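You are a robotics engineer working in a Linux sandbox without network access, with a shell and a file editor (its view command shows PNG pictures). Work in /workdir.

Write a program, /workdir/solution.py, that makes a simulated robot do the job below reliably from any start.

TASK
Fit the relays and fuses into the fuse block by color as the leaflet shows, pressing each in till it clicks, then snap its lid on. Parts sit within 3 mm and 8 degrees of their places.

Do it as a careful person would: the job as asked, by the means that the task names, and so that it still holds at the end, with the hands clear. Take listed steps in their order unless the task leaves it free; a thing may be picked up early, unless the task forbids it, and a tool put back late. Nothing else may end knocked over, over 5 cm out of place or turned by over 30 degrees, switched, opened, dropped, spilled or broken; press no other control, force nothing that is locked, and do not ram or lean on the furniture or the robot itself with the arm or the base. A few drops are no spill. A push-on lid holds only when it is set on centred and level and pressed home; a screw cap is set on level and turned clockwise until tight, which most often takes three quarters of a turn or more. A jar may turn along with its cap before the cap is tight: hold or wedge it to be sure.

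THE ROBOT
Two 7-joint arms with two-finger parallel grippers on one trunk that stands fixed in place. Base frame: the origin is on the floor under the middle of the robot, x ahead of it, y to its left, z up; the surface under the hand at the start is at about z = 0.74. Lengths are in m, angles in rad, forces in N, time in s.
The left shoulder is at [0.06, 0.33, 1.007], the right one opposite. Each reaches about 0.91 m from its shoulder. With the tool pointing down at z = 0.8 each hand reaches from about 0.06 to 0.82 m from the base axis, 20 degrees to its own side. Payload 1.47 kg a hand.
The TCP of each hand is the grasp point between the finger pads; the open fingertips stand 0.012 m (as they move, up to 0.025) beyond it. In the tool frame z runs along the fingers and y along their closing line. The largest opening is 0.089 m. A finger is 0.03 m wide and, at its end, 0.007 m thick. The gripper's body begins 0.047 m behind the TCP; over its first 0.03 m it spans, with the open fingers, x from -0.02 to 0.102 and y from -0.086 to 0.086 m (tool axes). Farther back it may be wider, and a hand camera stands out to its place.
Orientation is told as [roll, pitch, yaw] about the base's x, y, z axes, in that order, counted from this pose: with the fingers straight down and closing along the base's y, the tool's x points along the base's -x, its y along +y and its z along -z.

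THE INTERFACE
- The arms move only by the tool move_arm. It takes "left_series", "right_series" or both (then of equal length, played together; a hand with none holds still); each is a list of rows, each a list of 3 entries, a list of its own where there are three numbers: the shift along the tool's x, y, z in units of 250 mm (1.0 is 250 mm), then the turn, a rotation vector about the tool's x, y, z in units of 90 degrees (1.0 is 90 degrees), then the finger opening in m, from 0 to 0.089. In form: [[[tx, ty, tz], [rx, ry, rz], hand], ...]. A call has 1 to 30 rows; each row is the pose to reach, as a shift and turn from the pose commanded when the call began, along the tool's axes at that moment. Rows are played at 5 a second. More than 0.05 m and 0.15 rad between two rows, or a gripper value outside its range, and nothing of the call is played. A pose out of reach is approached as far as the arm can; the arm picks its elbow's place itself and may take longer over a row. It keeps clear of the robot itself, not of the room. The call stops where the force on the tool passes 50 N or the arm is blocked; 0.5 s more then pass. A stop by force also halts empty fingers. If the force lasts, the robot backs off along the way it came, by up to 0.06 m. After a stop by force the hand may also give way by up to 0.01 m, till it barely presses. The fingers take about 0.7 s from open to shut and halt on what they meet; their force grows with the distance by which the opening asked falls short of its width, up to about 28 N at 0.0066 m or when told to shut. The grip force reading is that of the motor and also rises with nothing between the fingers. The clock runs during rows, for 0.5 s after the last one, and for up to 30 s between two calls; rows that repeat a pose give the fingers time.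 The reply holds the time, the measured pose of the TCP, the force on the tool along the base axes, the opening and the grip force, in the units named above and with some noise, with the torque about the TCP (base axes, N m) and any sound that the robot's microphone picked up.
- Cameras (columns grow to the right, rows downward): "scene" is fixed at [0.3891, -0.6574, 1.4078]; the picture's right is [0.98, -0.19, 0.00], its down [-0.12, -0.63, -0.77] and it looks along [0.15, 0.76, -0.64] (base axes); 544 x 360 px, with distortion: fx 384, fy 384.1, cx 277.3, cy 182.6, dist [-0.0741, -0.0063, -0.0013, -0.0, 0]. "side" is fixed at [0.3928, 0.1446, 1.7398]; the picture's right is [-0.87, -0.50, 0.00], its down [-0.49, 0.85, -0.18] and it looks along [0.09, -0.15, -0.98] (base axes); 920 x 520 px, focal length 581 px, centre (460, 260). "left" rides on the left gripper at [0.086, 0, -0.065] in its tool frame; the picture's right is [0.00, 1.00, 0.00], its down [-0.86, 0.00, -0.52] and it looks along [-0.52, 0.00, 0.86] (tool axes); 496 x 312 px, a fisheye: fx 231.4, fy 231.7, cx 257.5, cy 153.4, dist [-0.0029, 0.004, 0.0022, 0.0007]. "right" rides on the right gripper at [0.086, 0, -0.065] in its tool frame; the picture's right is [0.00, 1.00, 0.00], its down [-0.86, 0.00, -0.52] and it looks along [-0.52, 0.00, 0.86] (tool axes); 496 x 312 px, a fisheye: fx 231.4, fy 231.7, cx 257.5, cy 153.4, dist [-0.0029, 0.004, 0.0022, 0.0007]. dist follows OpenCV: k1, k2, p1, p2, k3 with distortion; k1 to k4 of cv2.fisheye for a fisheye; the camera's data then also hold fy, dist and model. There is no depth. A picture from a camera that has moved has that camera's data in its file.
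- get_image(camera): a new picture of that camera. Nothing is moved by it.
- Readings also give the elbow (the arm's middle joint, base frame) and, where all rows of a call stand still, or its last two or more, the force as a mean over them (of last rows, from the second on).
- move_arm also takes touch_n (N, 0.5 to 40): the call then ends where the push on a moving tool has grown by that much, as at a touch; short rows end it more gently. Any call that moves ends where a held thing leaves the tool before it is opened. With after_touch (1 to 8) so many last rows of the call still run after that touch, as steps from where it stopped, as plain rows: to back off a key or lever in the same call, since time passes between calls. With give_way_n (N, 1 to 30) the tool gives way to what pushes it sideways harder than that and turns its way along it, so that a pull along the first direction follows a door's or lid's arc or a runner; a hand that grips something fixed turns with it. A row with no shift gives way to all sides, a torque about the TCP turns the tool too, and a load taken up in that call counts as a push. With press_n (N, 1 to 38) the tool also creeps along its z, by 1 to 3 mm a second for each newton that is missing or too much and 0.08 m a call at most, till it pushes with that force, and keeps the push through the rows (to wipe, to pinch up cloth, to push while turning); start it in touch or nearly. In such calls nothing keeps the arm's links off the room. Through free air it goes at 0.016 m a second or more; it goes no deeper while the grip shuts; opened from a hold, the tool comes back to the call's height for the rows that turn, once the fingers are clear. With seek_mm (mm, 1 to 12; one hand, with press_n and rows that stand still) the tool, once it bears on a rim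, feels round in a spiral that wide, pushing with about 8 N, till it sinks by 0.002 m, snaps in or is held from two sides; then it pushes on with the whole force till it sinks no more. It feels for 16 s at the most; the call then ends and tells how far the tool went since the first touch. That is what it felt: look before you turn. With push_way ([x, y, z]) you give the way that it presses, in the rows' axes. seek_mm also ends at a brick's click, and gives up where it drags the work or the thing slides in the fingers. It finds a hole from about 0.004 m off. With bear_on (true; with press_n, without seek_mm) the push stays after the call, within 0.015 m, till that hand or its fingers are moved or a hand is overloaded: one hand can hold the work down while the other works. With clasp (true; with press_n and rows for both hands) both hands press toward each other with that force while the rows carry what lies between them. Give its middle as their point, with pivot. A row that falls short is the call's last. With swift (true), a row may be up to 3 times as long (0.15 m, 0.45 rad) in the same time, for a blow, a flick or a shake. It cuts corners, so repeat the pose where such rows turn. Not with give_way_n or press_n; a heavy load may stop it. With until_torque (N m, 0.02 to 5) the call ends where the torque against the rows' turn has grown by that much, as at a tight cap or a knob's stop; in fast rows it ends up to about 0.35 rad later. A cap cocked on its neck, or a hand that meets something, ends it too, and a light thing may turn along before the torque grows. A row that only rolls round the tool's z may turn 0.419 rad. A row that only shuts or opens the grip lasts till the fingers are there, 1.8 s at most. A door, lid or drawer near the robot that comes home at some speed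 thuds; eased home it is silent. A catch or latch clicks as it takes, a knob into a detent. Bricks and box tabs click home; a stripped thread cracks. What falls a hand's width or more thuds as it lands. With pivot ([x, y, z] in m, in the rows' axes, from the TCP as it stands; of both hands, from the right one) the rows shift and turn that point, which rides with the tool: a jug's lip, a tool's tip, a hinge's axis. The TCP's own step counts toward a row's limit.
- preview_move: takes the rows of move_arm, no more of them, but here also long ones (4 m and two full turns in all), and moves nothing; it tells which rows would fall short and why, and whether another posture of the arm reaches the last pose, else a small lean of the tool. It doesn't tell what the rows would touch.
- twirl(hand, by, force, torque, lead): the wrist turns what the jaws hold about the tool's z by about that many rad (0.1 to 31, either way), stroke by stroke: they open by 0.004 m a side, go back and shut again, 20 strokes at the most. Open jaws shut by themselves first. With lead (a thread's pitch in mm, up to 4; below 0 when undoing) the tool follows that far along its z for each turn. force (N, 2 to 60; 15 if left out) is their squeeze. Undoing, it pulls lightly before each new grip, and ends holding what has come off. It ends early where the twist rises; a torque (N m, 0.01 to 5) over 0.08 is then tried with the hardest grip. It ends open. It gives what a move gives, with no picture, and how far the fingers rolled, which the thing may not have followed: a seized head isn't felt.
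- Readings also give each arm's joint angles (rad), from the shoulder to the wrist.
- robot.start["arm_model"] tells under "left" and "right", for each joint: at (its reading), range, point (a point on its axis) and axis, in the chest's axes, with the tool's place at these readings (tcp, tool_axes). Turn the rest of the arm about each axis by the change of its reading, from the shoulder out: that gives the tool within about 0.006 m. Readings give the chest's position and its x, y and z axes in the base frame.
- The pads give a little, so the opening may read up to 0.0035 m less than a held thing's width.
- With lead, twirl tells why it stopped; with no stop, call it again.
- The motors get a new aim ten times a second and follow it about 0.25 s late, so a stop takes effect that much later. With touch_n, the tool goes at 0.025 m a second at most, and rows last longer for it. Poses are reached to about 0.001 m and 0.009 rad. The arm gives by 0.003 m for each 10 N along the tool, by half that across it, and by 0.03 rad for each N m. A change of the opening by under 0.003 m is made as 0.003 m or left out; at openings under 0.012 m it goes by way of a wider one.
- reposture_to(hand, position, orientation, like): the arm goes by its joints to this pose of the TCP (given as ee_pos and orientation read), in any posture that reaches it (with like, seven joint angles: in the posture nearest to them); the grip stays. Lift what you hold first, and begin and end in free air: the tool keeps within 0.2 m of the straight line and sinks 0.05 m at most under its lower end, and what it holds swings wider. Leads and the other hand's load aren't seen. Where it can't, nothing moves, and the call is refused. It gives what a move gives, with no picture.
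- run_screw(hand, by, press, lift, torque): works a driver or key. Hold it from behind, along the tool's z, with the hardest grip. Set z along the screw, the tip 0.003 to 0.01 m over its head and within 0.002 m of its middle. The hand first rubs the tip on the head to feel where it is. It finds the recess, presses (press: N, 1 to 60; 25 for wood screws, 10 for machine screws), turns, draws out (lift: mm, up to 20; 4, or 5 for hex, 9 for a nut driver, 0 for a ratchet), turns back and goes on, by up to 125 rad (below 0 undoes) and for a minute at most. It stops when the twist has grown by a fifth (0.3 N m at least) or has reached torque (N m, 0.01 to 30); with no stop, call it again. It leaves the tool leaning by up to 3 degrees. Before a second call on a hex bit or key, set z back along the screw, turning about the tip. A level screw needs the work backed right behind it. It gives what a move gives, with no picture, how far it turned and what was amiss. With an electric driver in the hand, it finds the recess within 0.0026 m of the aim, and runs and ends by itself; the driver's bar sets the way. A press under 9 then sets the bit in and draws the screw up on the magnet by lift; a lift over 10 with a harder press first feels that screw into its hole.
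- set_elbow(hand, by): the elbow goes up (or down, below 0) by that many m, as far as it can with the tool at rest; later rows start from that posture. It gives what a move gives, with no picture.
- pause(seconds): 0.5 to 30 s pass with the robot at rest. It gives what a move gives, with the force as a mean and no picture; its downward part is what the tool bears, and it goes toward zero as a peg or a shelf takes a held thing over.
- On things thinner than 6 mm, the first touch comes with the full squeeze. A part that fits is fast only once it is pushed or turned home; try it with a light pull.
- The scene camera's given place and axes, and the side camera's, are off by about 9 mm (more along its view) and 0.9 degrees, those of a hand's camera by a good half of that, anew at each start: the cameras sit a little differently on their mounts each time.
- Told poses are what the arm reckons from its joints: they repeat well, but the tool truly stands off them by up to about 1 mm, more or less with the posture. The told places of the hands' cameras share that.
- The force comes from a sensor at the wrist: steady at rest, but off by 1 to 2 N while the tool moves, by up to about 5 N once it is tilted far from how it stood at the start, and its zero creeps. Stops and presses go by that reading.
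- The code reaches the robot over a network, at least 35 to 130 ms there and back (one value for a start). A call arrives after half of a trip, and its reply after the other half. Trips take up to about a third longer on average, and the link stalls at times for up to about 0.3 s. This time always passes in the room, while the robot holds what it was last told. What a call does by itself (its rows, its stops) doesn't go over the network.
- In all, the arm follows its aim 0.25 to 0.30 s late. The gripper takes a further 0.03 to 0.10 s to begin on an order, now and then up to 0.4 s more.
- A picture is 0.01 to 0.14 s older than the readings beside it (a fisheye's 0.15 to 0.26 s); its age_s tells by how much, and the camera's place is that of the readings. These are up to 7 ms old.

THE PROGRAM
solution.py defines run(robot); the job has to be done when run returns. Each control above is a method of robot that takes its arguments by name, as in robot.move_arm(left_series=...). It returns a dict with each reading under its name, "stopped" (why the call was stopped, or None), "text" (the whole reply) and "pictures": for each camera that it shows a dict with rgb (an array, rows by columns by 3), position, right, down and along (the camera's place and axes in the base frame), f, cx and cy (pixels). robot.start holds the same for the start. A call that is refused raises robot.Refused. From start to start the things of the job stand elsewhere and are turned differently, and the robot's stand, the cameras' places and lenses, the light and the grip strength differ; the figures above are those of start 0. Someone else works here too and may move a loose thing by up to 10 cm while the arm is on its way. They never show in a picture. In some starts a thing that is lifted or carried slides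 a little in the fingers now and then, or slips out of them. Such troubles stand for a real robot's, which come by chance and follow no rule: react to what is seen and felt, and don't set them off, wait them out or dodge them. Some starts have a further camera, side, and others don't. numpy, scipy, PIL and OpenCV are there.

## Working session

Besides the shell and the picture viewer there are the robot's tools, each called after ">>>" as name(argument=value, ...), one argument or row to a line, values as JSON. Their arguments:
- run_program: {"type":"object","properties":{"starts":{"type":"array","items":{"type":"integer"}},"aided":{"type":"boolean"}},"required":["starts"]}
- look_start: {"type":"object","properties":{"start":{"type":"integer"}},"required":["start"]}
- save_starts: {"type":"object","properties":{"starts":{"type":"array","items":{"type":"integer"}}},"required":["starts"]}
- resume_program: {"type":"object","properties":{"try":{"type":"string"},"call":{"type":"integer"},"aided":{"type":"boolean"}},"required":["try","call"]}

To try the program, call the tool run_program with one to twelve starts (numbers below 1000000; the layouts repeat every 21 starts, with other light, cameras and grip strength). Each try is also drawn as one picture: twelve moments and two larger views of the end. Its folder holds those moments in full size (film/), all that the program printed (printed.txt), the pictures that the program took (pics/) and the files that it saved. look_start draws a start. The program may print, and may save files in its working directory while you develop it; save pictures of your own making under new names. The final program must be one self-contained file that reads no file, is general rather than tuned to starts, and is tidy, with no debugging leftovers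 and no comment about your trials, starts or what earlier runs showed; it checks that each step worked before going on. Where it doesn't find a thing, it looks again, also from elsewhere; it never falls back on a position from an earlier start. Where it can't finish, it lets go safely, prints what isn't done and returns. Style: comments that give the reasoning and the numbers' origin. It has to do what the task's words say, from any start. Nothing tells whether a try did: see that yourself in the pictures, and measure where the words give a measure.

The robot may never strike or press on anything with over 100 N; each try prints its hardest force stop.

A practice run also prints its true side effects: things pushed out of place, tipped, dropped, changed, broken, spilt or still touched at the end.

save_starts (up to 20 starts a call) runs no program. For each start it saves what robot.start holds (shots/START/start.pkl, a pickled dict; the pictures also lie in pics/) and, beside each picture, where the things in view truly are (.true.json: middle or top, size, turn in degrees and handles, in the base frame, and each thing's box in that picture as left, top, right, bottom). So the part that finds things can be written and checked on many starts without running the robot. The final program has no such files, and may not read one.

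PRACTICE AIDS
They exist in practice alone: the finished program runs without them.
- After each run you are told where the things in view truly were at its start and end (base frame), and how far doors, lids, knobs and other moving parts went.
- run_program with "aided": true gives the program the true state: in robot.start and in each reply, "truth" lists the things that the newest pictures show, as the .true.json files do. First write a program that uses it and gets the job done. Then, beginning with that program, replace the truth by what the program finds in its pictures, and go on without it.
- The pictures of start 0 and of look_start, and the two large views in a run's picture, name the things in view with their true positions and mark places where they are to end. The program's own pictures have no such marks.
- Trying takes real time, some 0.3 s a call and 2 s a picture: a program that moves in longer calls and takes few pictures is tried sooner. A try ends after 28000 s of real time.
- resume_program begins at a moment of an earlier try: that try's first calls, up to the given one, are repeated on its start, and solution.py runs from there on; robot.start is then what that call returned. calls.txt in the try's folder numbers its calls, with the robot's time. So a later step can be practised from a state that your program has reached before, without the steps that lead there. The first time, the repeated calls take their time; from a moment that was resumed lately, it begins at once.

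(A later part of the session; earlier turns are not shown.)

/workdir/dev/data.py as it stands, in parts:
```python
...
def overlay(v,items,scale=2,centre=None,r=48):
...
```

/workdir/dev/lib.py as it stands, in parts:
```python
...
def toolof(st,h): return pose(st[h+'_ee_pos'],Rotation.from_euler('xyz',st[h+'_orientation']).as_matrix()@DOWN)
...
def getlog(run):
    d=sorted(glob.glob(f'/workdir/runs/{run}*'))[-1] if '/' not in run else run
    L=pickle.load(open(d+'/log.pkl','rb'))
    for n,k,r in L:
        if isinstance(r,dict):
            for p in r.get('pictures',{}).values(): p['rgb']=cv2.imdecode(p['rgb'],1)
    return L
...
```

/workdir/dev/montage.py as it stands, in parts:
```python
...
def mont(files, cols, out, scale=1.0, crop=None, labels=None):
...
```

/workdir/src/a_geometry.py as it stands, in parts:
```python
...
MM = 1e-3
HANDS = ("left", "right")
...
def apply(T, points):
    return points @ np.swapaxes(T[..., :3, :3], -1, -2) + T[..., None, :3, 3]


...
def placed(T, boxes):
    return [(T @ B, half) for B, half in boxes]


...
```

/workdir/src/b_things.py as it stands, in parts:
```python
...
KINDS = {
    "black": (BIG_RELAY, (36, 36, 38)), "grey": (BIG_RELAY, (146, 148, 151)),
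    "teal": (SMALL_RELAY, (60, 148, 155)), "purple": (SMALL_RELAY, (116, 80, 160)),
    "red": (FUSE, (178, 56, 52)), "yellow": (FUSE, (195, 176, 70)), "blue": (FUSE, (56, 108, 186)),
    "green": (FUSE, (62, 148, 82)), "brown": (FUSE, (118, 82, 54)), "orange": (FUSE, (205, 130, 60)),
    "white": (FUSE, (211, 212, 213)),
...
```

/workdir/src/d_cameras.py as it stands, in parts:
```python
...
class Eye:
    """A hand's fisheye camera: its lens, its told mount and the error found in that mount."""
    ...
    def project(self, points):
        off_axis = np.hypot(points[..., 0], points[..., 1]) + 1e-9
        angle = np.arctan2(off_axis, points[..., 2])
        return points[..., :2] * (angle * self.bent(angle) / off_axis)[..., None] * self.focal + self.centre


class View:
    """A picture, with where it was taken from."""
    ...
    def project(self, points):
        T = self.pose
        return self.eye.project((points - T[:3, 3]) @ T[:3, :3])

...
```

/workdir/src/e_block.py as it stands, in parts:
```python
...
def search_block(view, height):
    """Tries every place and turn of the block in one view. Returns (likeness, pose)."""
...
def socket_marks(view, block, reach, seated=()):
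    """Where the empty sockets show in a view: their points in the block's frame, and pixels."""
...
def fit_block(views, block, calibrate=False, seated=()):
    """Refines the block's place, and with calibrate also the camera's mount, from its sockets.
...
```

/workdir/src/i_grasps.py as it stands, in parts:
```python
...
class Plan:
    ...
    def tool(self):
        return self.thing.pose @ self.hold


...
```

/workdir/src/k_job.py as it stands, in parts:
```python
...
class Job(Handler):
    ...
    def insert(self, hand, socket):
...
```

```bash
cd /workdir && grep -v "      press" runs/016_start0/printed.txt | head -120; echo; head -32 runs/016_start3/printed.txt
```

```text
missing [] t 126.1
grey pass right room 7.0 t 126.1
   confirm grey 0.68 1.05 [ 0.  -0.7]
   take right pass short 0.9 [0.5 0.2 0.2]
   gap 28.0 of 28.0 [0.3 0.1 0.2]
   measure right 2 0.30 [-1.4 -0.1  0.3] 2.2 deg
   taker short 0.4 depth 11.5 [-0.5  0.1  0.7]
   gap 28.5 of 28.0 [-0.3  0.   0.7] [ 1.  -1.6 -0.1]
   measure left 2 0.13 [-0.1  0.3  0. ] 0.0 deg
   block 7 0.23 [ 3.6  0.  -4.1]
   measure left 1 0.54 [-0.1  0.1  7.8] 0.4 deg
black pass right room 7.0 t 246.9
   confirm black 0.63 1.12 [-0.1 -1. ]
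   take right pass short 0.9 [0.  0.  0.5]
   gap 28.0 of 28.0 [0.1 0.1 0.4]
   measure right 2 0.19 [-0.9 -0.2 -0. ] 0.9 deg
   taker short 0.5 depth 11.5 [-0.1 -0.2  0.8]
   gap 28.0 of 28.0 [-1.2  0.8  0.8] [ 1.7 -2.6  0.3]
   measure left 2 0.15 [-0.1 -0.1 -1.5] 2.7 deg
   block 8 0.31 [ 3.   0.2 -4.5]
   measure left 1 0.30 [1.1 0.4 5.8] 1.2 deg
black pass right room 6.5 t 344.0
   confirm black 0.54 1.06 [ 0.2 -1.2]
   take right pass short 0.7 [-0.2 -0.1  0.1]
   gap 28.0 of 28.0 [ 0.  -0.2  0.2]
   measure right 2 0.19 [-1.6 -0.1  2.6] 1.1 deg
   taker short 0.3 depth 11.0 [-0.8 -0.2  0.6]
   gap 28.8 of 28.0 [0.3 2.6 0.5] [ 0.2 -5.1  2.1]
   measure left 2 0.15 [ 0.   0.8 -0.5] 2.3 deg
   block 5 0.20 [ 4.2  0.1 -3.8]
   measure left 1 0.30 [2.5 0.9 8.4] 1.6 deg
teal pass right room 4.3 t 436.4
   confirm teal 0.56 1.18 [ 0.  -0.3]
   take right pass short 0.7 [ 0.1 -0.2  0.3]
   gap 23.2 of 23.0 [ 0.  -0.1  0.6]
   measure right 2 0.47 [-0.  -0.2 -0.9] 0.1 deg
   taker short 1.2 depth 14.0 [-0.5 -0.7  0.5]
   gap 15.7 of 16.0 [-0.7  0.3  0.8] [ 1.2 -2.4 -0.3]
   measure left 2 0.20 [0.5 0.3 0.1] 1.3 deg
   block 0 inf [0. 0. 0.]
   measure left 1 0.42 [2.9 0.8 9.1] 0.1 deg
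purple pass right room 7.0 t 535.9
   confirm purple 0.85 1.19 [-0.2 -0.8]
   take right pass short 1.0 [0.1 0.1 0.6]
   gap 22.7 of 23.0 [-0.1  0.   0.6]
   measure right 2 0.43 [-0.2  0.1 -0.1] 0.2 deg
   taker short 0.4 depth 11.0 [-0.5 -0.2  0.5]
   gap 15.7 of 16.0 [-1.  -0.4  0.5] [ 1.3 -1.1  0. ]
   measure left 2 0.28 [ 0.6  1.1 -0. ] 0.1 deg
   block 1 inf [0. 0. 0.]
   measure left 1 0.41 [2.  0.6 5.1] 0.3 deg
green fit left room 7.0 t 631.8
   confirm green 0.68 0.40 [-1.3 -0.3]
   take left fit short 0.4 [0.  0.  0.2]
   gap 9.1 of 9.0 [1.  0.2 0.1]
   block 7 0.10 [ 4.1 -0.3 -3.4]
   measure left 1 0.28 [2.4 1.  4.3] 5.2 deg
blue pass left room 7.0 t 699.3
   confirm blue 0.47 1.22 [-1.2  2.6]
   take left pass short 0.6 [-0.2 -0.2  0.2]
   gap 24.8 of 29.0 [-0.3 -0.3  0. ]
TROUBLE ('blue', -29, 28) the left hand has no proper hold
   confirm red 0.77 0.31 [-1.5  0.1]
blue pass left room 7.0 t 737.8
   confirm blue 0.51 1.05 [-2.8  6.3]
   take left pass short 0.7 [-0.1 -0.1  0.1]
   gap 0.0 of 29.0 [ 0.  -0.1  0.1]
TROUBLE ('blue', -29, 28) the left hand has no proper hold
   confirm red 0.77 0.33 [-0.4 -0.9]
yellow pass left room 4.8 t 775.7
   confirm yellow 0.62 0.91 [-3.5  4.3]
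   take left pass short 0.3 [-0.5 -0.2 -0.1]
   gap 24.8 of 29.0 [-0.1 -0.5 -0.1]
TROUBLE ('yellow', -29, 56) the left hand has no proper hold
yellow move left room 3.3 t 811.6
   confirm yellow 0.58 1.18 [-0.2  2.8]
   take left move short 0.4 [-0.2 -0.2  0.4]
   gap 33.9 of 34.0 [-0.2 -0.2  0.5]
   down -0.2 [-0.1  0.5  0. ]
   laid 1.31 [-0.7 -0.4  0.2]
yellow pass left room 7.0 t 840.4
   confirm yellow 1.31 0.88 [-1.   8.3]
   take left pass short 0.2 [-0.3 -0.2  0.1]
   gap 29.1 of 29.0 [0.7 0.3 2.6]
   measure left 2 0.50 [0.8 1.3 0.4] 4.8 deg
   taker short 0.5 depth 9.0 [ 0.8 -0.9  0.2]
   gap 9.1 of 9.0 [ 0.7 -2.3  0. ] [-0.7  0.9  1.1]
   measure right 2 0.41 [ 1.1 -0.  -1.2] 0.5 deg
   block 6 0.07 [0.3 0.2 0.1]
   measure right 1 0.35 [-0.8 -0.4 -4.2] 3.7 deg
red fit left room 7.0 t 925.6
   confirm red 0.77 0.58 [-0.6 -2.8]
   take left fit short 0.8 [ 0.1 -0.3  0.1]
   gap 9.1 of 9.0 [ 0.5 -0.4 -0.2]
   block 4 0.19 [ 3.7 -0.3 -4.1]
   measure left 1 0.26 [-0.1  1.1  4.9] 1.1 deg
white move left room 6.8 t 993.5
   confirm white 0.47 0.35 [0.5 3. ]
   take left move short 0.1 [-0.2 -0.2 -0.1]
   gap 33.9 of 34.0 [ 0.  -0.1  0.3]
   down -0.1 [0.3 0.3 0.3]
   laid 1.11 [ 7.5 -3.9  0.1]
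white pass left room 7.0 t 1027.5
   confirm white 1.11 0.77 [-1.3  8.3]
   take left pass short 0.7 [-0.1 -0.1 -0.1]
   gap 29.1 of 29.0 [-0.1 -0.1  0.1]
   measure left 2 0.19 [ 2.9  0.3 -1.4] 2.2 deg
   taker short 0.6 depth 11.0 [ 0.6 -1.2  0.3]
   gap 8.8 of 9.0 [0.5 0.2 0.9] [-0.6 -1.5 -0.5]
   measure right 2 0.16 [ 0.1 -0.4  0.6] 4.2 deg
   block 4 0.02 [0.4 0.1 0.3]
   measure right 1 0.46 [ 0.1 -0.5 -5.6] 3.0 deg
TROUBLE ('white', -29, -84) it did not click
   down -1.6 [ 0.3 -0.1  0.3]
   laid 0.41 [-9.4 -4.9 -5.3]
TROUBLE in recovery it did not stay where it was put
TROUBLE ('white', -29, -84) no clear way for the right hand
orange pass left room 1.9 t 1127.2
TROUBLE ('orange', -29, -56) no clear way for the right hand
orange pass left room 1.9 t 1127.2

missing [] t 126.6
grey pass right room 7.0 t 126.6
   confirm grey 0.69 0.93 [-0.6 -0.2]
   take right pass short 0.2 [ 0.3 -0.7  0. ]
   gap 28.2 of 28.0 [ 0.7 -0.9  0.6]
   measure right 2 0.26 [ 0.5 -0.3 -0.5] 1.5 deg
   taker short 0.5 depth 11.0 [-0.2  0.2  0. ]
   gap 28.2 of 28.0 [-0.1  1.4  0. ] [3.1 0.6 0.4]
   measure left 2 0.20 [ 0.4  0.1 -0.1] 0.5 deg
   block 7 0.11 [ 0.1 -0.1 -1.1]
   measure left 1 0.55 [-1.8  0.3  2.3] 0.4 deg
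      press [ 0.4 -0.3  8.1] [-0.1  0.2  0.3] 0
      press [ 0.6 -0.4  8.1] [0.  0.1 2.3] 0
      press [ 0.6 -0.5  8.1] [-1.7  1.   5.7] 0
      press [ 0.5 -0.4  8. ] [-0.8  1.   6.4] 0
      press [ 0.5 -0.3  8. ] [-2.3  1.   9.3] 0
      press [ 0.6 -0.3  8. ] [-3.   1.3 10.8] 0
      press [ 0.5 -0.3  8. ] [-2.8  1.6 13.1] 0
      press [ 0.5 -0.3  8. ] [-3.4  2.1 14.5] 0
      press [ 0.3 -0.5  8. ] [-4.7  2.8 17.7] 0
      press [ 0.1 -0.4  7.9] [-3.5  2.7 18.2] 0
      press [-0.  -0.2  7.9] [-3.2  2.  19.9] 0
      press [-0.  -0.2  7.9] [-3.7  2.3 21.3] 0
      press [-0.1 -0.1  7.9] [-3.9  2.8 23.8] 0
      press [-0.1  0.   7.9] [-4.4  3.3 25.3] 0
      press [-0.2  0.3  7.6] [-4.2  3.7 27.6] 0
      press [-0.4  0.4  7.6] [-2.   1.  27.8] 0
      press [-0.5  0.4  7.5] [-3.5  2.3 30.2] 0
      press [-1.   0.3  7. ] [-3.5  2.3 31.6] 0
      press [-1.9  0.3  5.8] [-4.9  3.  32.7] 0
      press [-3.1  0.2  4.3] [-6.   2.6 32.2] 0
      press [-4.2  0.3  3. ] [-5.7  0.8 32.3] 0
```

```bash
cd /workdir && cat > dev/v_measure.py <<'E'
import sys; sys.path.insert(0,'/workdir/dev')
from data import *
def measures(run):
    L=getlog(run); st=L[0][2]; eyes={h:Eye(st['pictures'][h],toolof(st,h)) for h in HANDS}; views=[]; last=st; out=[]
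    for n,k,r in L[1:]:
        if n=='get_image':
            h=k['camera']; v=View(eyes[h],r['pictures'][h],last[h+'_finger_gap']); v.truth=r.get('truth',[]); v.hand=h; views.append(v)
        elif n=='note' and k['tag']=='measure':
            for h in HANDS: eyes[h].error=k['errors'][h]
            out.append((k,views[-k['n']:],last))
        elif isinstance(r,dict) and 't' in r: last=r
    return out
if __name__=='__main__':
    ims=[];lab=[]; M=measures(sys.argv[1])
    print({h:(e*1e3).round(1) for h,e in M[0][0]['errors'].items()})
    for k,vs,last in [M[int(i)] for i in sys.argv[2:]]:
        sh=KINDS[k['kind']][0]; c=(k['before']@sh.hull[0])[:3,3]; tool=toolof(last,k['hand'])
        tr=[t for v in vs for t in v.truth if t['name'].startswith(k['kind']) and np.linalg.norm(t['centre']-c)<.03]
        if tr: print(k['kind'],k['hand'],k['n'],'before-true',((c-tr[0]['centre'])@tool[:3,:3]*1e3).round(1),'after-true',(((k['after']@sh.hull[0])[:3,3]-tr[0]['centre'])@tool[:3,:3]*1e3).round(1),tr[0]['tilt'])
        for v in vs:
            ims.append(overlay(v,[(placed(k['before'],sh.boxes),(0,255,0)),(placed(k['after'],sh.boxes),(255,0,255))],2,c,64)); lab.append('%s in %s by %s'%(k['kind'],k['hand'],v.hand))
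    mont(ims,5,'/workdir/view/b.png',labels=lab)
E
python dev/v_measure.py 016_start0 0 1 2 3 4 5 9 10 11 16 17 18
```

```text
{'left': array([ 5. , -0.9, 14.4,  2.7, -4.4, 12.7]), 'right': array([ 2.7, -0.4,  3.1,  3.4, -5.5,  0.6])}
grey right 2 before-true [ 0.8 -1.3 -0.5] after-true [-0.6 -1.4 -0.5] 47
grey left 2 before-true [ 1.3 -0.3 -1.3] after-true [ 1.2 -0.  -1.3] 47
grey left 1 before-true [ 1.6 -0.2 -1.3] after-true [ 1.5 -0.1  6.5] 2
black right 2 before-true [-0.2 -0.8 -0.5] after-true [-1.1 -0.9 -0.7] 47
black left 2 before-true [0.5 0.5 0.9] after-true [ 0.1  0.5 -0.6] 47
black left 1 before-true [ 0.9 -0.3  0.3] after-true [1.8 0.1 6.1] 1
teal right 2 before-true [-0.3 -0.9  0.1] after-true [-0.3 -1.  -0.8] 47
teal left 2 before-true [ 0.4  0.7 -1.2] after-true [ 0.8  1.1 -1. ] 47
teal left 1 before-true [ 0.7 -0.2 -4.8] after-true [3.6 0.6 4.3] 1
yellow left 2 before-true [ 5.6  0.1 -0.2] after-true [ 6.4  1.5 -0.2] 46
yellow right 2 before-true [0.3 0.4 6.5] after-true [1.5 0.4 5.3] 43
yellow right 1 before-true [1.7 0.5 5.2] after-true [0.6 0.1 1. ] 2
```

View /workdir/view/b.png

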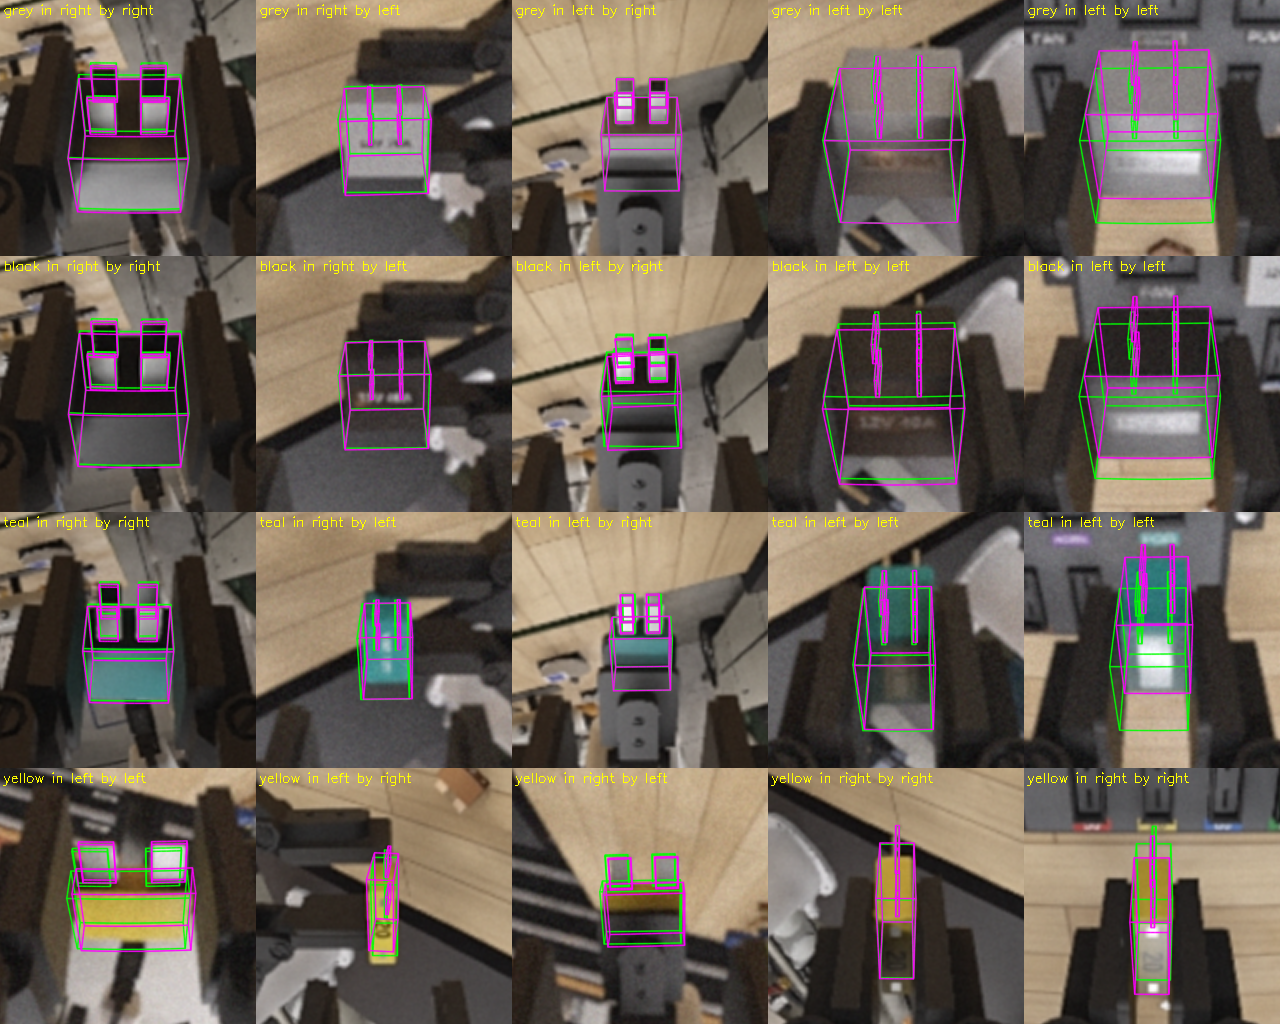

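```bash
cd /workdir && cat > /tmp/t.py <<'E'
import sys; sys.path.insert(0,'/workdir/dev')
from data import *
for run in ('016_start0','016_start3'):
    L=getlog(run); st=L[0][2]; eyes={h:Eye(st['pictures'][h],toolof(st,h)) for h in HANDS}; V={h:[] for h in HANDS}; last=st
    for n,k,r in L[1:]:
        if n=='get_image':
            h=k['camera']; v=View(eyes[h],r['pictures'][h],last[h+'_finger_gap']); V[h].append(v); v.j=last[h+'_joint angles']; v.age=r['pictures'][h].get('age_s')
        elif isinstance(r,dict) and 't' in r: last=r
    v=View(eyes['left'],st['pictures']['left'],.089); B0,c,m=fit_block([v],search_block(v,.77)[1]); print(B0[:3,3],c,m)
    if c<8: v=View(eyes['right'],st['pictures']['right'],.089); B0,c,m=fit_block([v],search_block(v,.77)[1]); print(B0[:3,3],c,m)
    for h in HANDS:
        B=B0
        for it in range(3):
            B,c,m=fit_block(V[h][:8],B,calibrate=True); print(h,B[:3,3],c,'%.2f'%m,(eyes[h].error*1e3).round(1))
        for v in V[h][:8]:
            p,px=socket_marks(v,B,2*MM); r=v.project(apply(B,p))-px
            print('   ',len(p),r.mean(0).round(2) if len(p) else '',v.tool[:3,3].round(2),v.tool[:3,2].round(2),np.round(v.j,1))
E
python /tmp/t.py
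```

```text
[0.531  0.0256 0.7795] 12 0.1874681670019634
left [0.5356 0.0299 0.7671] 39 0.37 [ 5.  -0.9 14.4  2.7 -4.4 12.7]
left [0.5406 0.0305 0.7706] 86 0.27 [ 3.2  3.1 12.6 -7.9  3.2  6.5]
left [0.5406 0.0305 0.7706] 86 0.27 [ 3.2  3.1 12.6 -7.9  3.2  6.5]
    12 [-0.02  0.11] [0.56 0.08 0.9 ] [ 0. -0. -1.] [ 0.6  0.4 -0.2  1.8  0.1  1.  -2.4]
    11 [-0.17 -0.27] [ 0.57 -0.01  0.88] [-0.34  0.   -0.94] [ 0.6  0.9 -0.1  0.9  0.2  1.6 -2.4]
    8 [-0.18  0.19] [0.53 0.07 0.9 ] [-0.  0. -1.] [ 0.9  0.3 -0.4  1.9  0.2  1.  -1.1]
    11 [-0.07  0.09] [0.53 0.07 0.89] [ 0.01 -0.34 -0.94] [ 0.8  0.2 -0.5  2.1  0.6  0.8 -0.7]
    12 [ 0.11 -0.17] [ 0.5  -0.03  0.89] [ 0.  0. -1.] [ 1.   0.4 -0.4  1.7  0.2  1.   0.5]
    12 [-0.05  0.01] [0.5  0.09 0.89] [ 0.  0. -1.] [ 0.9  0.2 -0.4  2.   0.1  0.9  0.4]
    12 [ 0.12 -0.  ] [0.49 0.03 0.88] [ 0.34  0.01 -0.94] [ 1.1  0.2 -0.4  2.2 -0.3  0.5  0.9]
    8 [ 0.22 -0.26] [ 0.53 -0.02  0.9 ] [-0.  0. -1.] [ 0.8  0.5 -0.2  1.6  0.1  1.1  2. ]
right [0.5411 0.0302 0.7702] 93 0.23 [ 2.7 -0.4  3.1  3.4 -5.5  0.6]
right [0.5411 0.0302 0.7702] 93 0.23 [ 2.7 -0.4  3.1  3.4 -5.5  0.7]
right [0.5411 0.0302 0.7702] 93 0.23 [ 2.7 -0.4  3.1  3.4 -5.5  0.7]
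    12 [-0.05  0.21] [0.57 0.07 0.88] [ 0.  0. -1.] [ 0.5  0.7  0.2  1.3 -0.1  1.2 -2.1]
    12 [ 0.11 -0.02] [ 0.58 -0.01  0.87] [-0.35 -0.   -0.94] [ 0.4  0.9  0.2  1.  -0.   1.6 -2.3]
    11 [-0.06 -0.06] [0.54 0.02 0.88] [-0.  0. -1.] [ 0.7  0.5 -0.   1.6  0.   1.  -0.9]
    11 [-0.01  0.06] [ 0.53 -0.02  0.88] [ 0.    0.34 -0.94] [ 0.5  0.3 -0.   2.   0.5  0.7 -0.6]
    12 [ 0.09 -0.06] [ 0.5  -0.03  0.87] [ 0.01  0.01 -1.  ] [ 0.8  0.3 -0.2  1.9  0.1  0.9  0.5]
    12 [-0.02  0.07] [0.5  0.09 0.87] [-0.  0. -1.] [ 0.9  0.6 -0.2  1.6  0.1  1.   0.6]
    12 [-0.13 -0.11] [0.49 0.03 0.87] [ 0.34  0.   -0.94] [ 1.1  0.3 -0.4  2.1 -0.3  0.5  0.9]
    11 [ 0.05 -0.16] [0.53 0.04 0.88] [ 0.01  0.   -1.  ] [ 0.9  0.5 -0.3  1.6  0.2  1.   2. ]
[ 0.5432 -0.0715  0.7673] 12 0.12412093882911487
left [ 0.5409 -0.0699  0.769 ] 83 0.17 [ 2.2 -0.8 -3.5 -4.2 -2.6  7.3]
left [ 0.5409 -0.0699  0.769 ] 83 0.18 [ 2.2 -0.8 -3.5 -4.2 -2.6  7.3]
left [ 0.5409 -0.0699  0.769 ] 83 0.18 [ 2.2 -0.8 -3.5 -4.2 -2.6  7.3]
    12 [-0.04 -0.01] [ 0.57 -0.01  0.88] [-0. -0. -1.] [ 0.8  0.6 -0.3  1.5  0.2  1.1 -2.4]
    10 [-0.1   0.23] [ 0.57 -0.1   0.87] [-0.2  -0.13 -0.97] [ 0.7  0.9 -0.2  1.   0.3  1.4 -2.3]
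    8 [-0.02  0.06] [ 0.54 -0.02  0.88] [ 0. -0. -1.] [ 0.8  0.5 -0.3  1.6  0.1  1.  -1. ]
    11 [ 0.17 -0.01] [ 0.54 -0.03  0.88] [ 0.01 -0.34 -0.94] [ 0.8  0.4 -0.2  1.8  0.6  0.8 -0.6]
    12 [0.1  0.04] [ 0.51 -0.13  0.87] [ 0.01 -0.   -1.  ] [ 1.1  0.7 -0.4  1.3  0.3  1.1  0.6]
    12 [-0.08 -0.02] [ 0.51 -0.01  0.87] [ 0. -0. -1.] [ 0.8  0.4 -0.2  1.8  0.1  1.   0.6]
    10 [0.02 0.02] [ 0.51 -0.07  0.87] [ 0.35 -0.   -0.94] [ 1.   0.4 -0.3  1.9 -0.3  0.6  1. ]
    8 [-0.09 -0.37] [ 0.54 -0.12  0.88] [ 0.  0. -1.] [ 1.   0.8 -0.3  1.2  0.2  1.2  2.1]
right [ 0.5408 -0.0698  0.7701] 93 0.21 [-1.4  0.5  2.   0.7  1.7  6.3]
right [ 0.5408 -0.0698  0.7701] 93 0.21 [-1.4  0.5  2.   0.7  1.7  6.3]
right [ 0.5408 -0.0698  0.7701] 93 0.21 [-1.4  0.5  2.   0.7  1.7  6.3]
    12 [-0.   -0.04] [ 0.57 -0.03  0.89] [ 0.  0. -1.] [ 0.6  0.5 -0.   1.6  0.   1.  -2.3]
    12 [0.02 0.06] [ 0.58 -0.11  0.87] [-0.34  0.   -0.94] [ 0.4  0.7 -0.   1.3  0.1  1.5 -2.5]
    11 [-0.13 -0.02] [ 0.54 -0.08  0.89] [ 0.  0. -1.] [ 0.7  0.3 -0.3  1.9  0.1  1.  -1.1]
    12 [ 0.04 -0.14] [ 0.54 -0.12  0.88] [ 0.01  0.34 -0.94] [ 0.6  0.2 -0.3  2.1  0.5  0.8 -0.8]
    12 [ 0.12 -0.  ] [ 0.51 -0.13  0.88] [ 0.01  0.   -1.  ] [ 0.8  0.2 -0.4  2.1  0.1  0.9  0.3]
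    12 [-0.14 -0.04] [ 0.51 -0.01  0.88] [ 0.01  0.   -1.  ] [ 0.9  0.4 -0.3  1.9  0.2  0.9  0.5]
    11 [ 0.14 -0.05] [ 0.5  -0.07  0.87] [ 0.34 -0.   -0.94] [ 1.1  0.1 -0.5  2.3 -0.3  0.4  0.8]
    11 [-0.08  0.09] [ 0.54 -0.06  0.88] [ 0.01 -0.   -1.  ] [ 0.7  0.3 -0.3  1.8  0.1  1.   1.9]
```

```bash
cd /workdir; ls; wc -l src/* dev/*; cat dev/build.sh dev/logwrap.py; cat src/a_geometry.py src/b_things.py
```

```text
dev
pics
runs
shots
solution.py
src
start0
view
    130 src/a_geometry.py
     78 src/b_things.py
    199 src/c_arms.py
     84 src/d_cameras.py
    136 src/e_block.py
    196 src/f_fitting.py
    357 src/g_search.py
    174 src/h_scene.py
    125 src/i_grasps.py
    246 src/j_handling.py
     92 src/k_job.py
     49 dev/ba.py
     57 dev/base.py
      3 dev/build.sh
     26 dev/cam.py
     31 dev/collect.py
   4936 dev/colours.pkl
     60 dev/data.py
     27 dev/exp.py
      0 dev/he0.pkl
     22 dev/lib.py
     31 dev/logwrap.py
     17 dev/meas.py
     22 dev/meas2.py
     10 dev/meas3.py
     16 dev/montage.py
     13 dev/t1.py
     28 dev/t_close.py
     25 dev/t_search.py
     22 dev/v_measure.py
   7212 total
#!/bin/bash
# build.sh [extra files]: the layers, then the extras, then the recorder
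cd /workdir; cat src/[a-z]_*.py "$@" dev/logwrap.py > solution.py; python -c "import ast;ast.parse(open('solution.py').read())"


import pickle as _pickle, time as _time
class _Logged:
    """Development only: records every call for replay."""
    def __init__(s, robot):
        s._r, s.start, s.Refused, s.log = robot, robot.start, robot.Refused, []
        s.log.append(('start', {}, s._pack(robot.start)))
    def _pack(s, r):
        r = dict(r)
        if 'pictures' in r:
            r['pictures'] = {c: dict(p, rgb=cv2.imencode('.png', p['rgb'])[1]) for c, p in r['pictures'].items()}
        return r
    def __getattr__(s, name):
        def call(**kw):
            try:
                r = getattr(s._r, name)(**kw)
            except s.Refused as e:
                s.log.append((name, kw, 'refused: %s' % e)); raise
            s.log.append((name, kw, s._pack(r)))
            return r
        return call
    def note(s, tag, **data):
        s.log.append(('note', dict(tag=tag, **data), None))
_plain_run = run
def run(robot):
    r = _Logged(robot)
    try:
        _plain_run(r)
    finally:
        _pickle.dump(r.log, open('log.pkl', 'wb'))
import functools
import itertools
import re

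import cv2
import numpy as np
from scipy.ndimage import gaussian_filter
from scipy.optimize import least_squares
from scipy.spatial.transform import Rotation

MM = 1e-3
HANDS = ("left", "right")
SIDE = {"left": 1.0, "right": -1.0}
OTHER = {"left": "right", "right": "left"}
EX, EY, EZ = np.eye(3)


# ---------------------------------------------------------------- geometry
# A pose is a 4 x 4 matrix; most helpers also take stacks of them.

def pose(p=(0, 0, 0), R=None):
    p = np.asarray(p, float)
    R = np.eye(3) if R is None else np.asarray(R, float)
    T = np.zeros(np.broadcast_shapes(p.shape[:-1], R.shape[:-2]) + (4, 4))
    T[..., :3, :3], T[..., :3, 3], T[..., 3, 3] = R, p, 1
    return T


def turn(vector):
    return Rotation.from_rotvec(vector).as_matrix()


def yawed(angle):
    return turn(np.multiply.outer(angle, EZ))


def unit(v):
    return v / np.maximum(np.linalg.norm(v, axis=-1, keepdims=True), 1e-12)


def inv(T):
    return np.linalg.inv(T)


def apply(T, points):
    return points @ np.swapaxes(T[..., :3, :3], -1, -2) + T[..., None, :3, 3]


def moved(T, shift):
    """T shifted along the base's axes."""
    return pose(shift) @ T


def stepped(T, step):
    """T shifted and turned along its own axes by six numbers."""
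    step = np.asarray(step, float)
    return T @ pose(step[..., :3], turn(step[..., 3:]))


def apart(A, B):
    """Distance and angle between two poses."""
    return (np.linalg.norm(A[:3, 3] - B[:3, 3]),
            Rotation.from_matrix(A[:3, :3].T @ B[:3, :3]).magnitude())


def heading(v):
    return np.arctan2(v[1], v[0])


def wrapped(angle):
    return (angle + np.pi) % (2 * np.pi) - np.pi


def box(x, y, z):
    """A box (pose, half sizes) from its ranges in mm."""
    span = np.sort(np.array([x, y, z], float), 1) * MM
    return pose(span.mean(1)), (span[:, 1] - span[:, 0]) / 2


def placed(T, boxes):
    return [(T @ B, half) for B, half in boxes]


def grown(boxes, by):
    return [(B, half + by) for B, half in boxes]


CORNERS = np.array(list(itertools.product((-1, 1), repeat=3)), float)


def corners(b):
    return apply(b[0], CORNERS * b[1])


def gaps(A, B):
    """Clearance between each box of A and each of B (below 0: they overlap).

    It is the widest gap along the 15 separating axes, which never overstates the distance.
    The poses of A may be stacks.
    """
    Ta, Tb = np.stack([T for T, _ in A], -3)[..., :, None, :, :], np.stack([T for T, _ in B])
    ha, hb = np.stack([h for _, h in A])[:, None], np.stack([h for _, h in B])
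    back = np.swapaxes(Ta[..., :3, :3], -1, -2)
    R = back @ Tb[:, :3, :3]
    t = (back @ (Tb[:, :3, 3] - Ta[..., :3, 3])[..., None])[..., 0]
    S = np.abs(R)
    best = np.maximum((np.abs(t) - ha - (S * hb[:, None]).sum(-1)).max(-1),
                      (np.abs((t[..., None] * R).sum(-2)) - hb - (S * ha[..., None]).sum(-2)).max(-1))
    for i, j in itertools.product(range(3), repeat=2):
        k, l, m, n = (i + 1) % 3, (i + 2) % 3, (j + 1) % 3, (j + 2) % 3
        gap = (np.abs(t[..., l] * R[..., k, j] - t[..., k] * R[..., l, j])
               - ha[..., k] * S[..., l, j] - ha[..., l] * S[..., k, j]
               - hb[..., m] * S[..., i, n] - hb[..., n] * S[..., i, m])
        length = np.sqrt(np.maximum(1 - R[..., i, j] ** 2, 0))
        best = np.maximum(best, np.where(length > 0.01, gap / np.maximum(length, 0.01), -1))
    return best


def first_hit(origin, rays, boxes):
    """For each ray: how many of its lengths away it first meets a box, and which (-1: none)."""
    reach, which = np.full(rays.shape[:-1], np.inf), np.full(rays.shape[:-1], -1)
    for k, (T, half) in enumerate(boxes):
        o, d = (origin - T[:3, 3]) @ T[:3, :3], rays @ T[:3, :3]
        d = np.where(np.abs(d) < 1e-9, 1e-9, d)
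        mid, span = -o / d, half / np.abs(d)
        near, far = (mid - span).max(-1), (mid + span).min(-1)
        hit = (near < far) & (near > 0) & (near < reach)
        reach, which = np.where(hit, near, reach), np.where(hit, k, which)
    return reach, which



# ---------------------------------------------------------------- the things
# Sizes are in mm and were measured on the kit. Where things stand is always looked up.

class Shape:
    """A fuse or relay. Its frame: x across the width, y through the thickness, z from the
    blades to the head, with the origin where the blades leave the body."""

    def __init__(self, width, thickness, length, blade_x, blade_y, blade_width):
        self.size = np.array([width, thickness, length]) * MM
        self.body = box((-width / 2, width / 2), (-thickness / 2, thickness / 2), (0, length))
        self.blades = [box((x - blade_width / 2, x + blade_width / 2), (y - 0.5, y + 0.5), (-12, 0))
                       for x in (-blade_x, blade_x) for y in sorted({-blade_y, blade_y})]
        self.boxes = [self.body] + self.blades
        self.hull = box((-width / 2, width / 2), (-thickness / 2, thickness / 2), (-12, length))


BLADE = 12 * MM
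FUSE = Shape(29, 9, 22, 8.3, 0, 8)
BIG_RELAY = Shape(28, 28, 25, 6.2, 5.6, 6.3)
SMALL_RELAY = Shape(23, 16, 25, 5, 4, 4.8)

# Each part's shape, and its red, green and blue under a light in which the table's wood reads WOOD.
WOOD = np.array([170.0, 152.0, 125.0])
KINDS = {
    "black": (BIG_RELAY, (36, 36, 38)), "grey": (BIG_RELAY, (146, 148, 151)),
    "teal": (SMALL_RELAY, (60, 148, 155)), "purple": (SMALL_RELAY, (116, 80, 160)),
    "red": (FUSE, (178, 56, 52)), "yellow": (FUSE, (195, 176, 70)), "blue": (FUSE, (56, 108, 186)),
    "green": (FUSE, (62, 148, 82)), "brown": (FUSE, (118, 82, 54)), "orange": (FUSE, (205, 130, 60)),
    "white": (FUSE, (211, 212, 213)),
}

# The leaflet's steps 2 to 5: colour and socket (x, y) in the block's frame. That frame lies in
# the middle of the top face, with x from the fuse row to the relay row.
STEPS = (
    (("grey", 25, 36), ("black", 25, 82), ("black", 25, -10)),
    (("teal", 25, -88), ("purple", 25, -52)),
    (("green", -29, 0), ("blue", -29, 28), ("yellow", -29, 56), ("red", -29, 84)),
    (("white", -29, -84), ("orange", -29, -56), ("brown", -29, -28)),
)
SOCKETS = [socket for step in STEPS for socket in step]

BLOCK_HEIGHT = 30 * MM
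COLLAR_HEIGHT, COLLAR_PLAY, COLLAR_WALL = 5.0, 0.5, 2.0
BLOCK_BODY = box((-55, 55), (-115, 115), (-30, 0))
BLOCK_BOXES = [BLOCK_BODY,
               box((-59, 59), (-119, 119), (-9, -6)),         # the ledge that takes the lid
               box((-11, 11), (-137, 137), (-30, -24)),       # bolted tabs
               box((55, 77), (83, 110), (-30, -13)),          # cables
               box((-47, 42), (-99, 99), (0, COLLAR_HEIGHT))]  # all collars
STRIP_BOX = box((-135, 135), (-20, 20), (0, 17))
# The leaflet's frame lies in its face, at the middle of its foot; it leans back by 28 degrees.
LEAFLET_LEAN, LEAFLET_FACE = turn(0.49 * EY), box((0, 1), (-210, 210), (0, 300))
LEAFLET_STAND = box((0, 175), (-210, 210), (0, 300))
LID_BODY, LID_HANDLE = box((-58, 58), (-118, 118), (0, 37)), box((-6, 6), (-32.5, 32.5), (37, 55))
LID_BOXES = [LID_BODY, LID_HANDLE]


def fingertip(gap):
    """How far the tips stand beyond the TCP: they swing on links as the jaws close."""
    return np.interp(gap / MM, (0, 15, 29, 45, 60, 89), (25, 25.5, 25, 23.7, 21.2, 12.3)) * MM


def finger_boxes(gap):
    g, t = gap / MM / 2, fingertip(gap) / MM
    return [box((-x, x), (s * g, s * (g + y)), (t - back, t - front))
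            for s in (-1, 1)
            for x, y, front, back in ((15, 6.5, 0, 40), (11, 13.5, 10, 45), (18, 18, 40, 55))]


def hand_boxes(gap):
    """The gripper in its tool frame: fingers, links, body, wrist, side box and camera."""
    links = np.interp(gap / MM, (0, 40, 89), (55, 74, 88))
    return finger_boxes(gap) + [
        box((-12, 12), (-links, links), (-90, fingertip(gap) / MM - 54)),
        box((-38, 38), (-56, 56), (-130, -47)), box((-50, 50), (-50, 50), (-290, -130)),
        box((-58, -30), (-20, 20), (-123, -83)), box((30, 115), (-16, 16), (-125, -62))]
```

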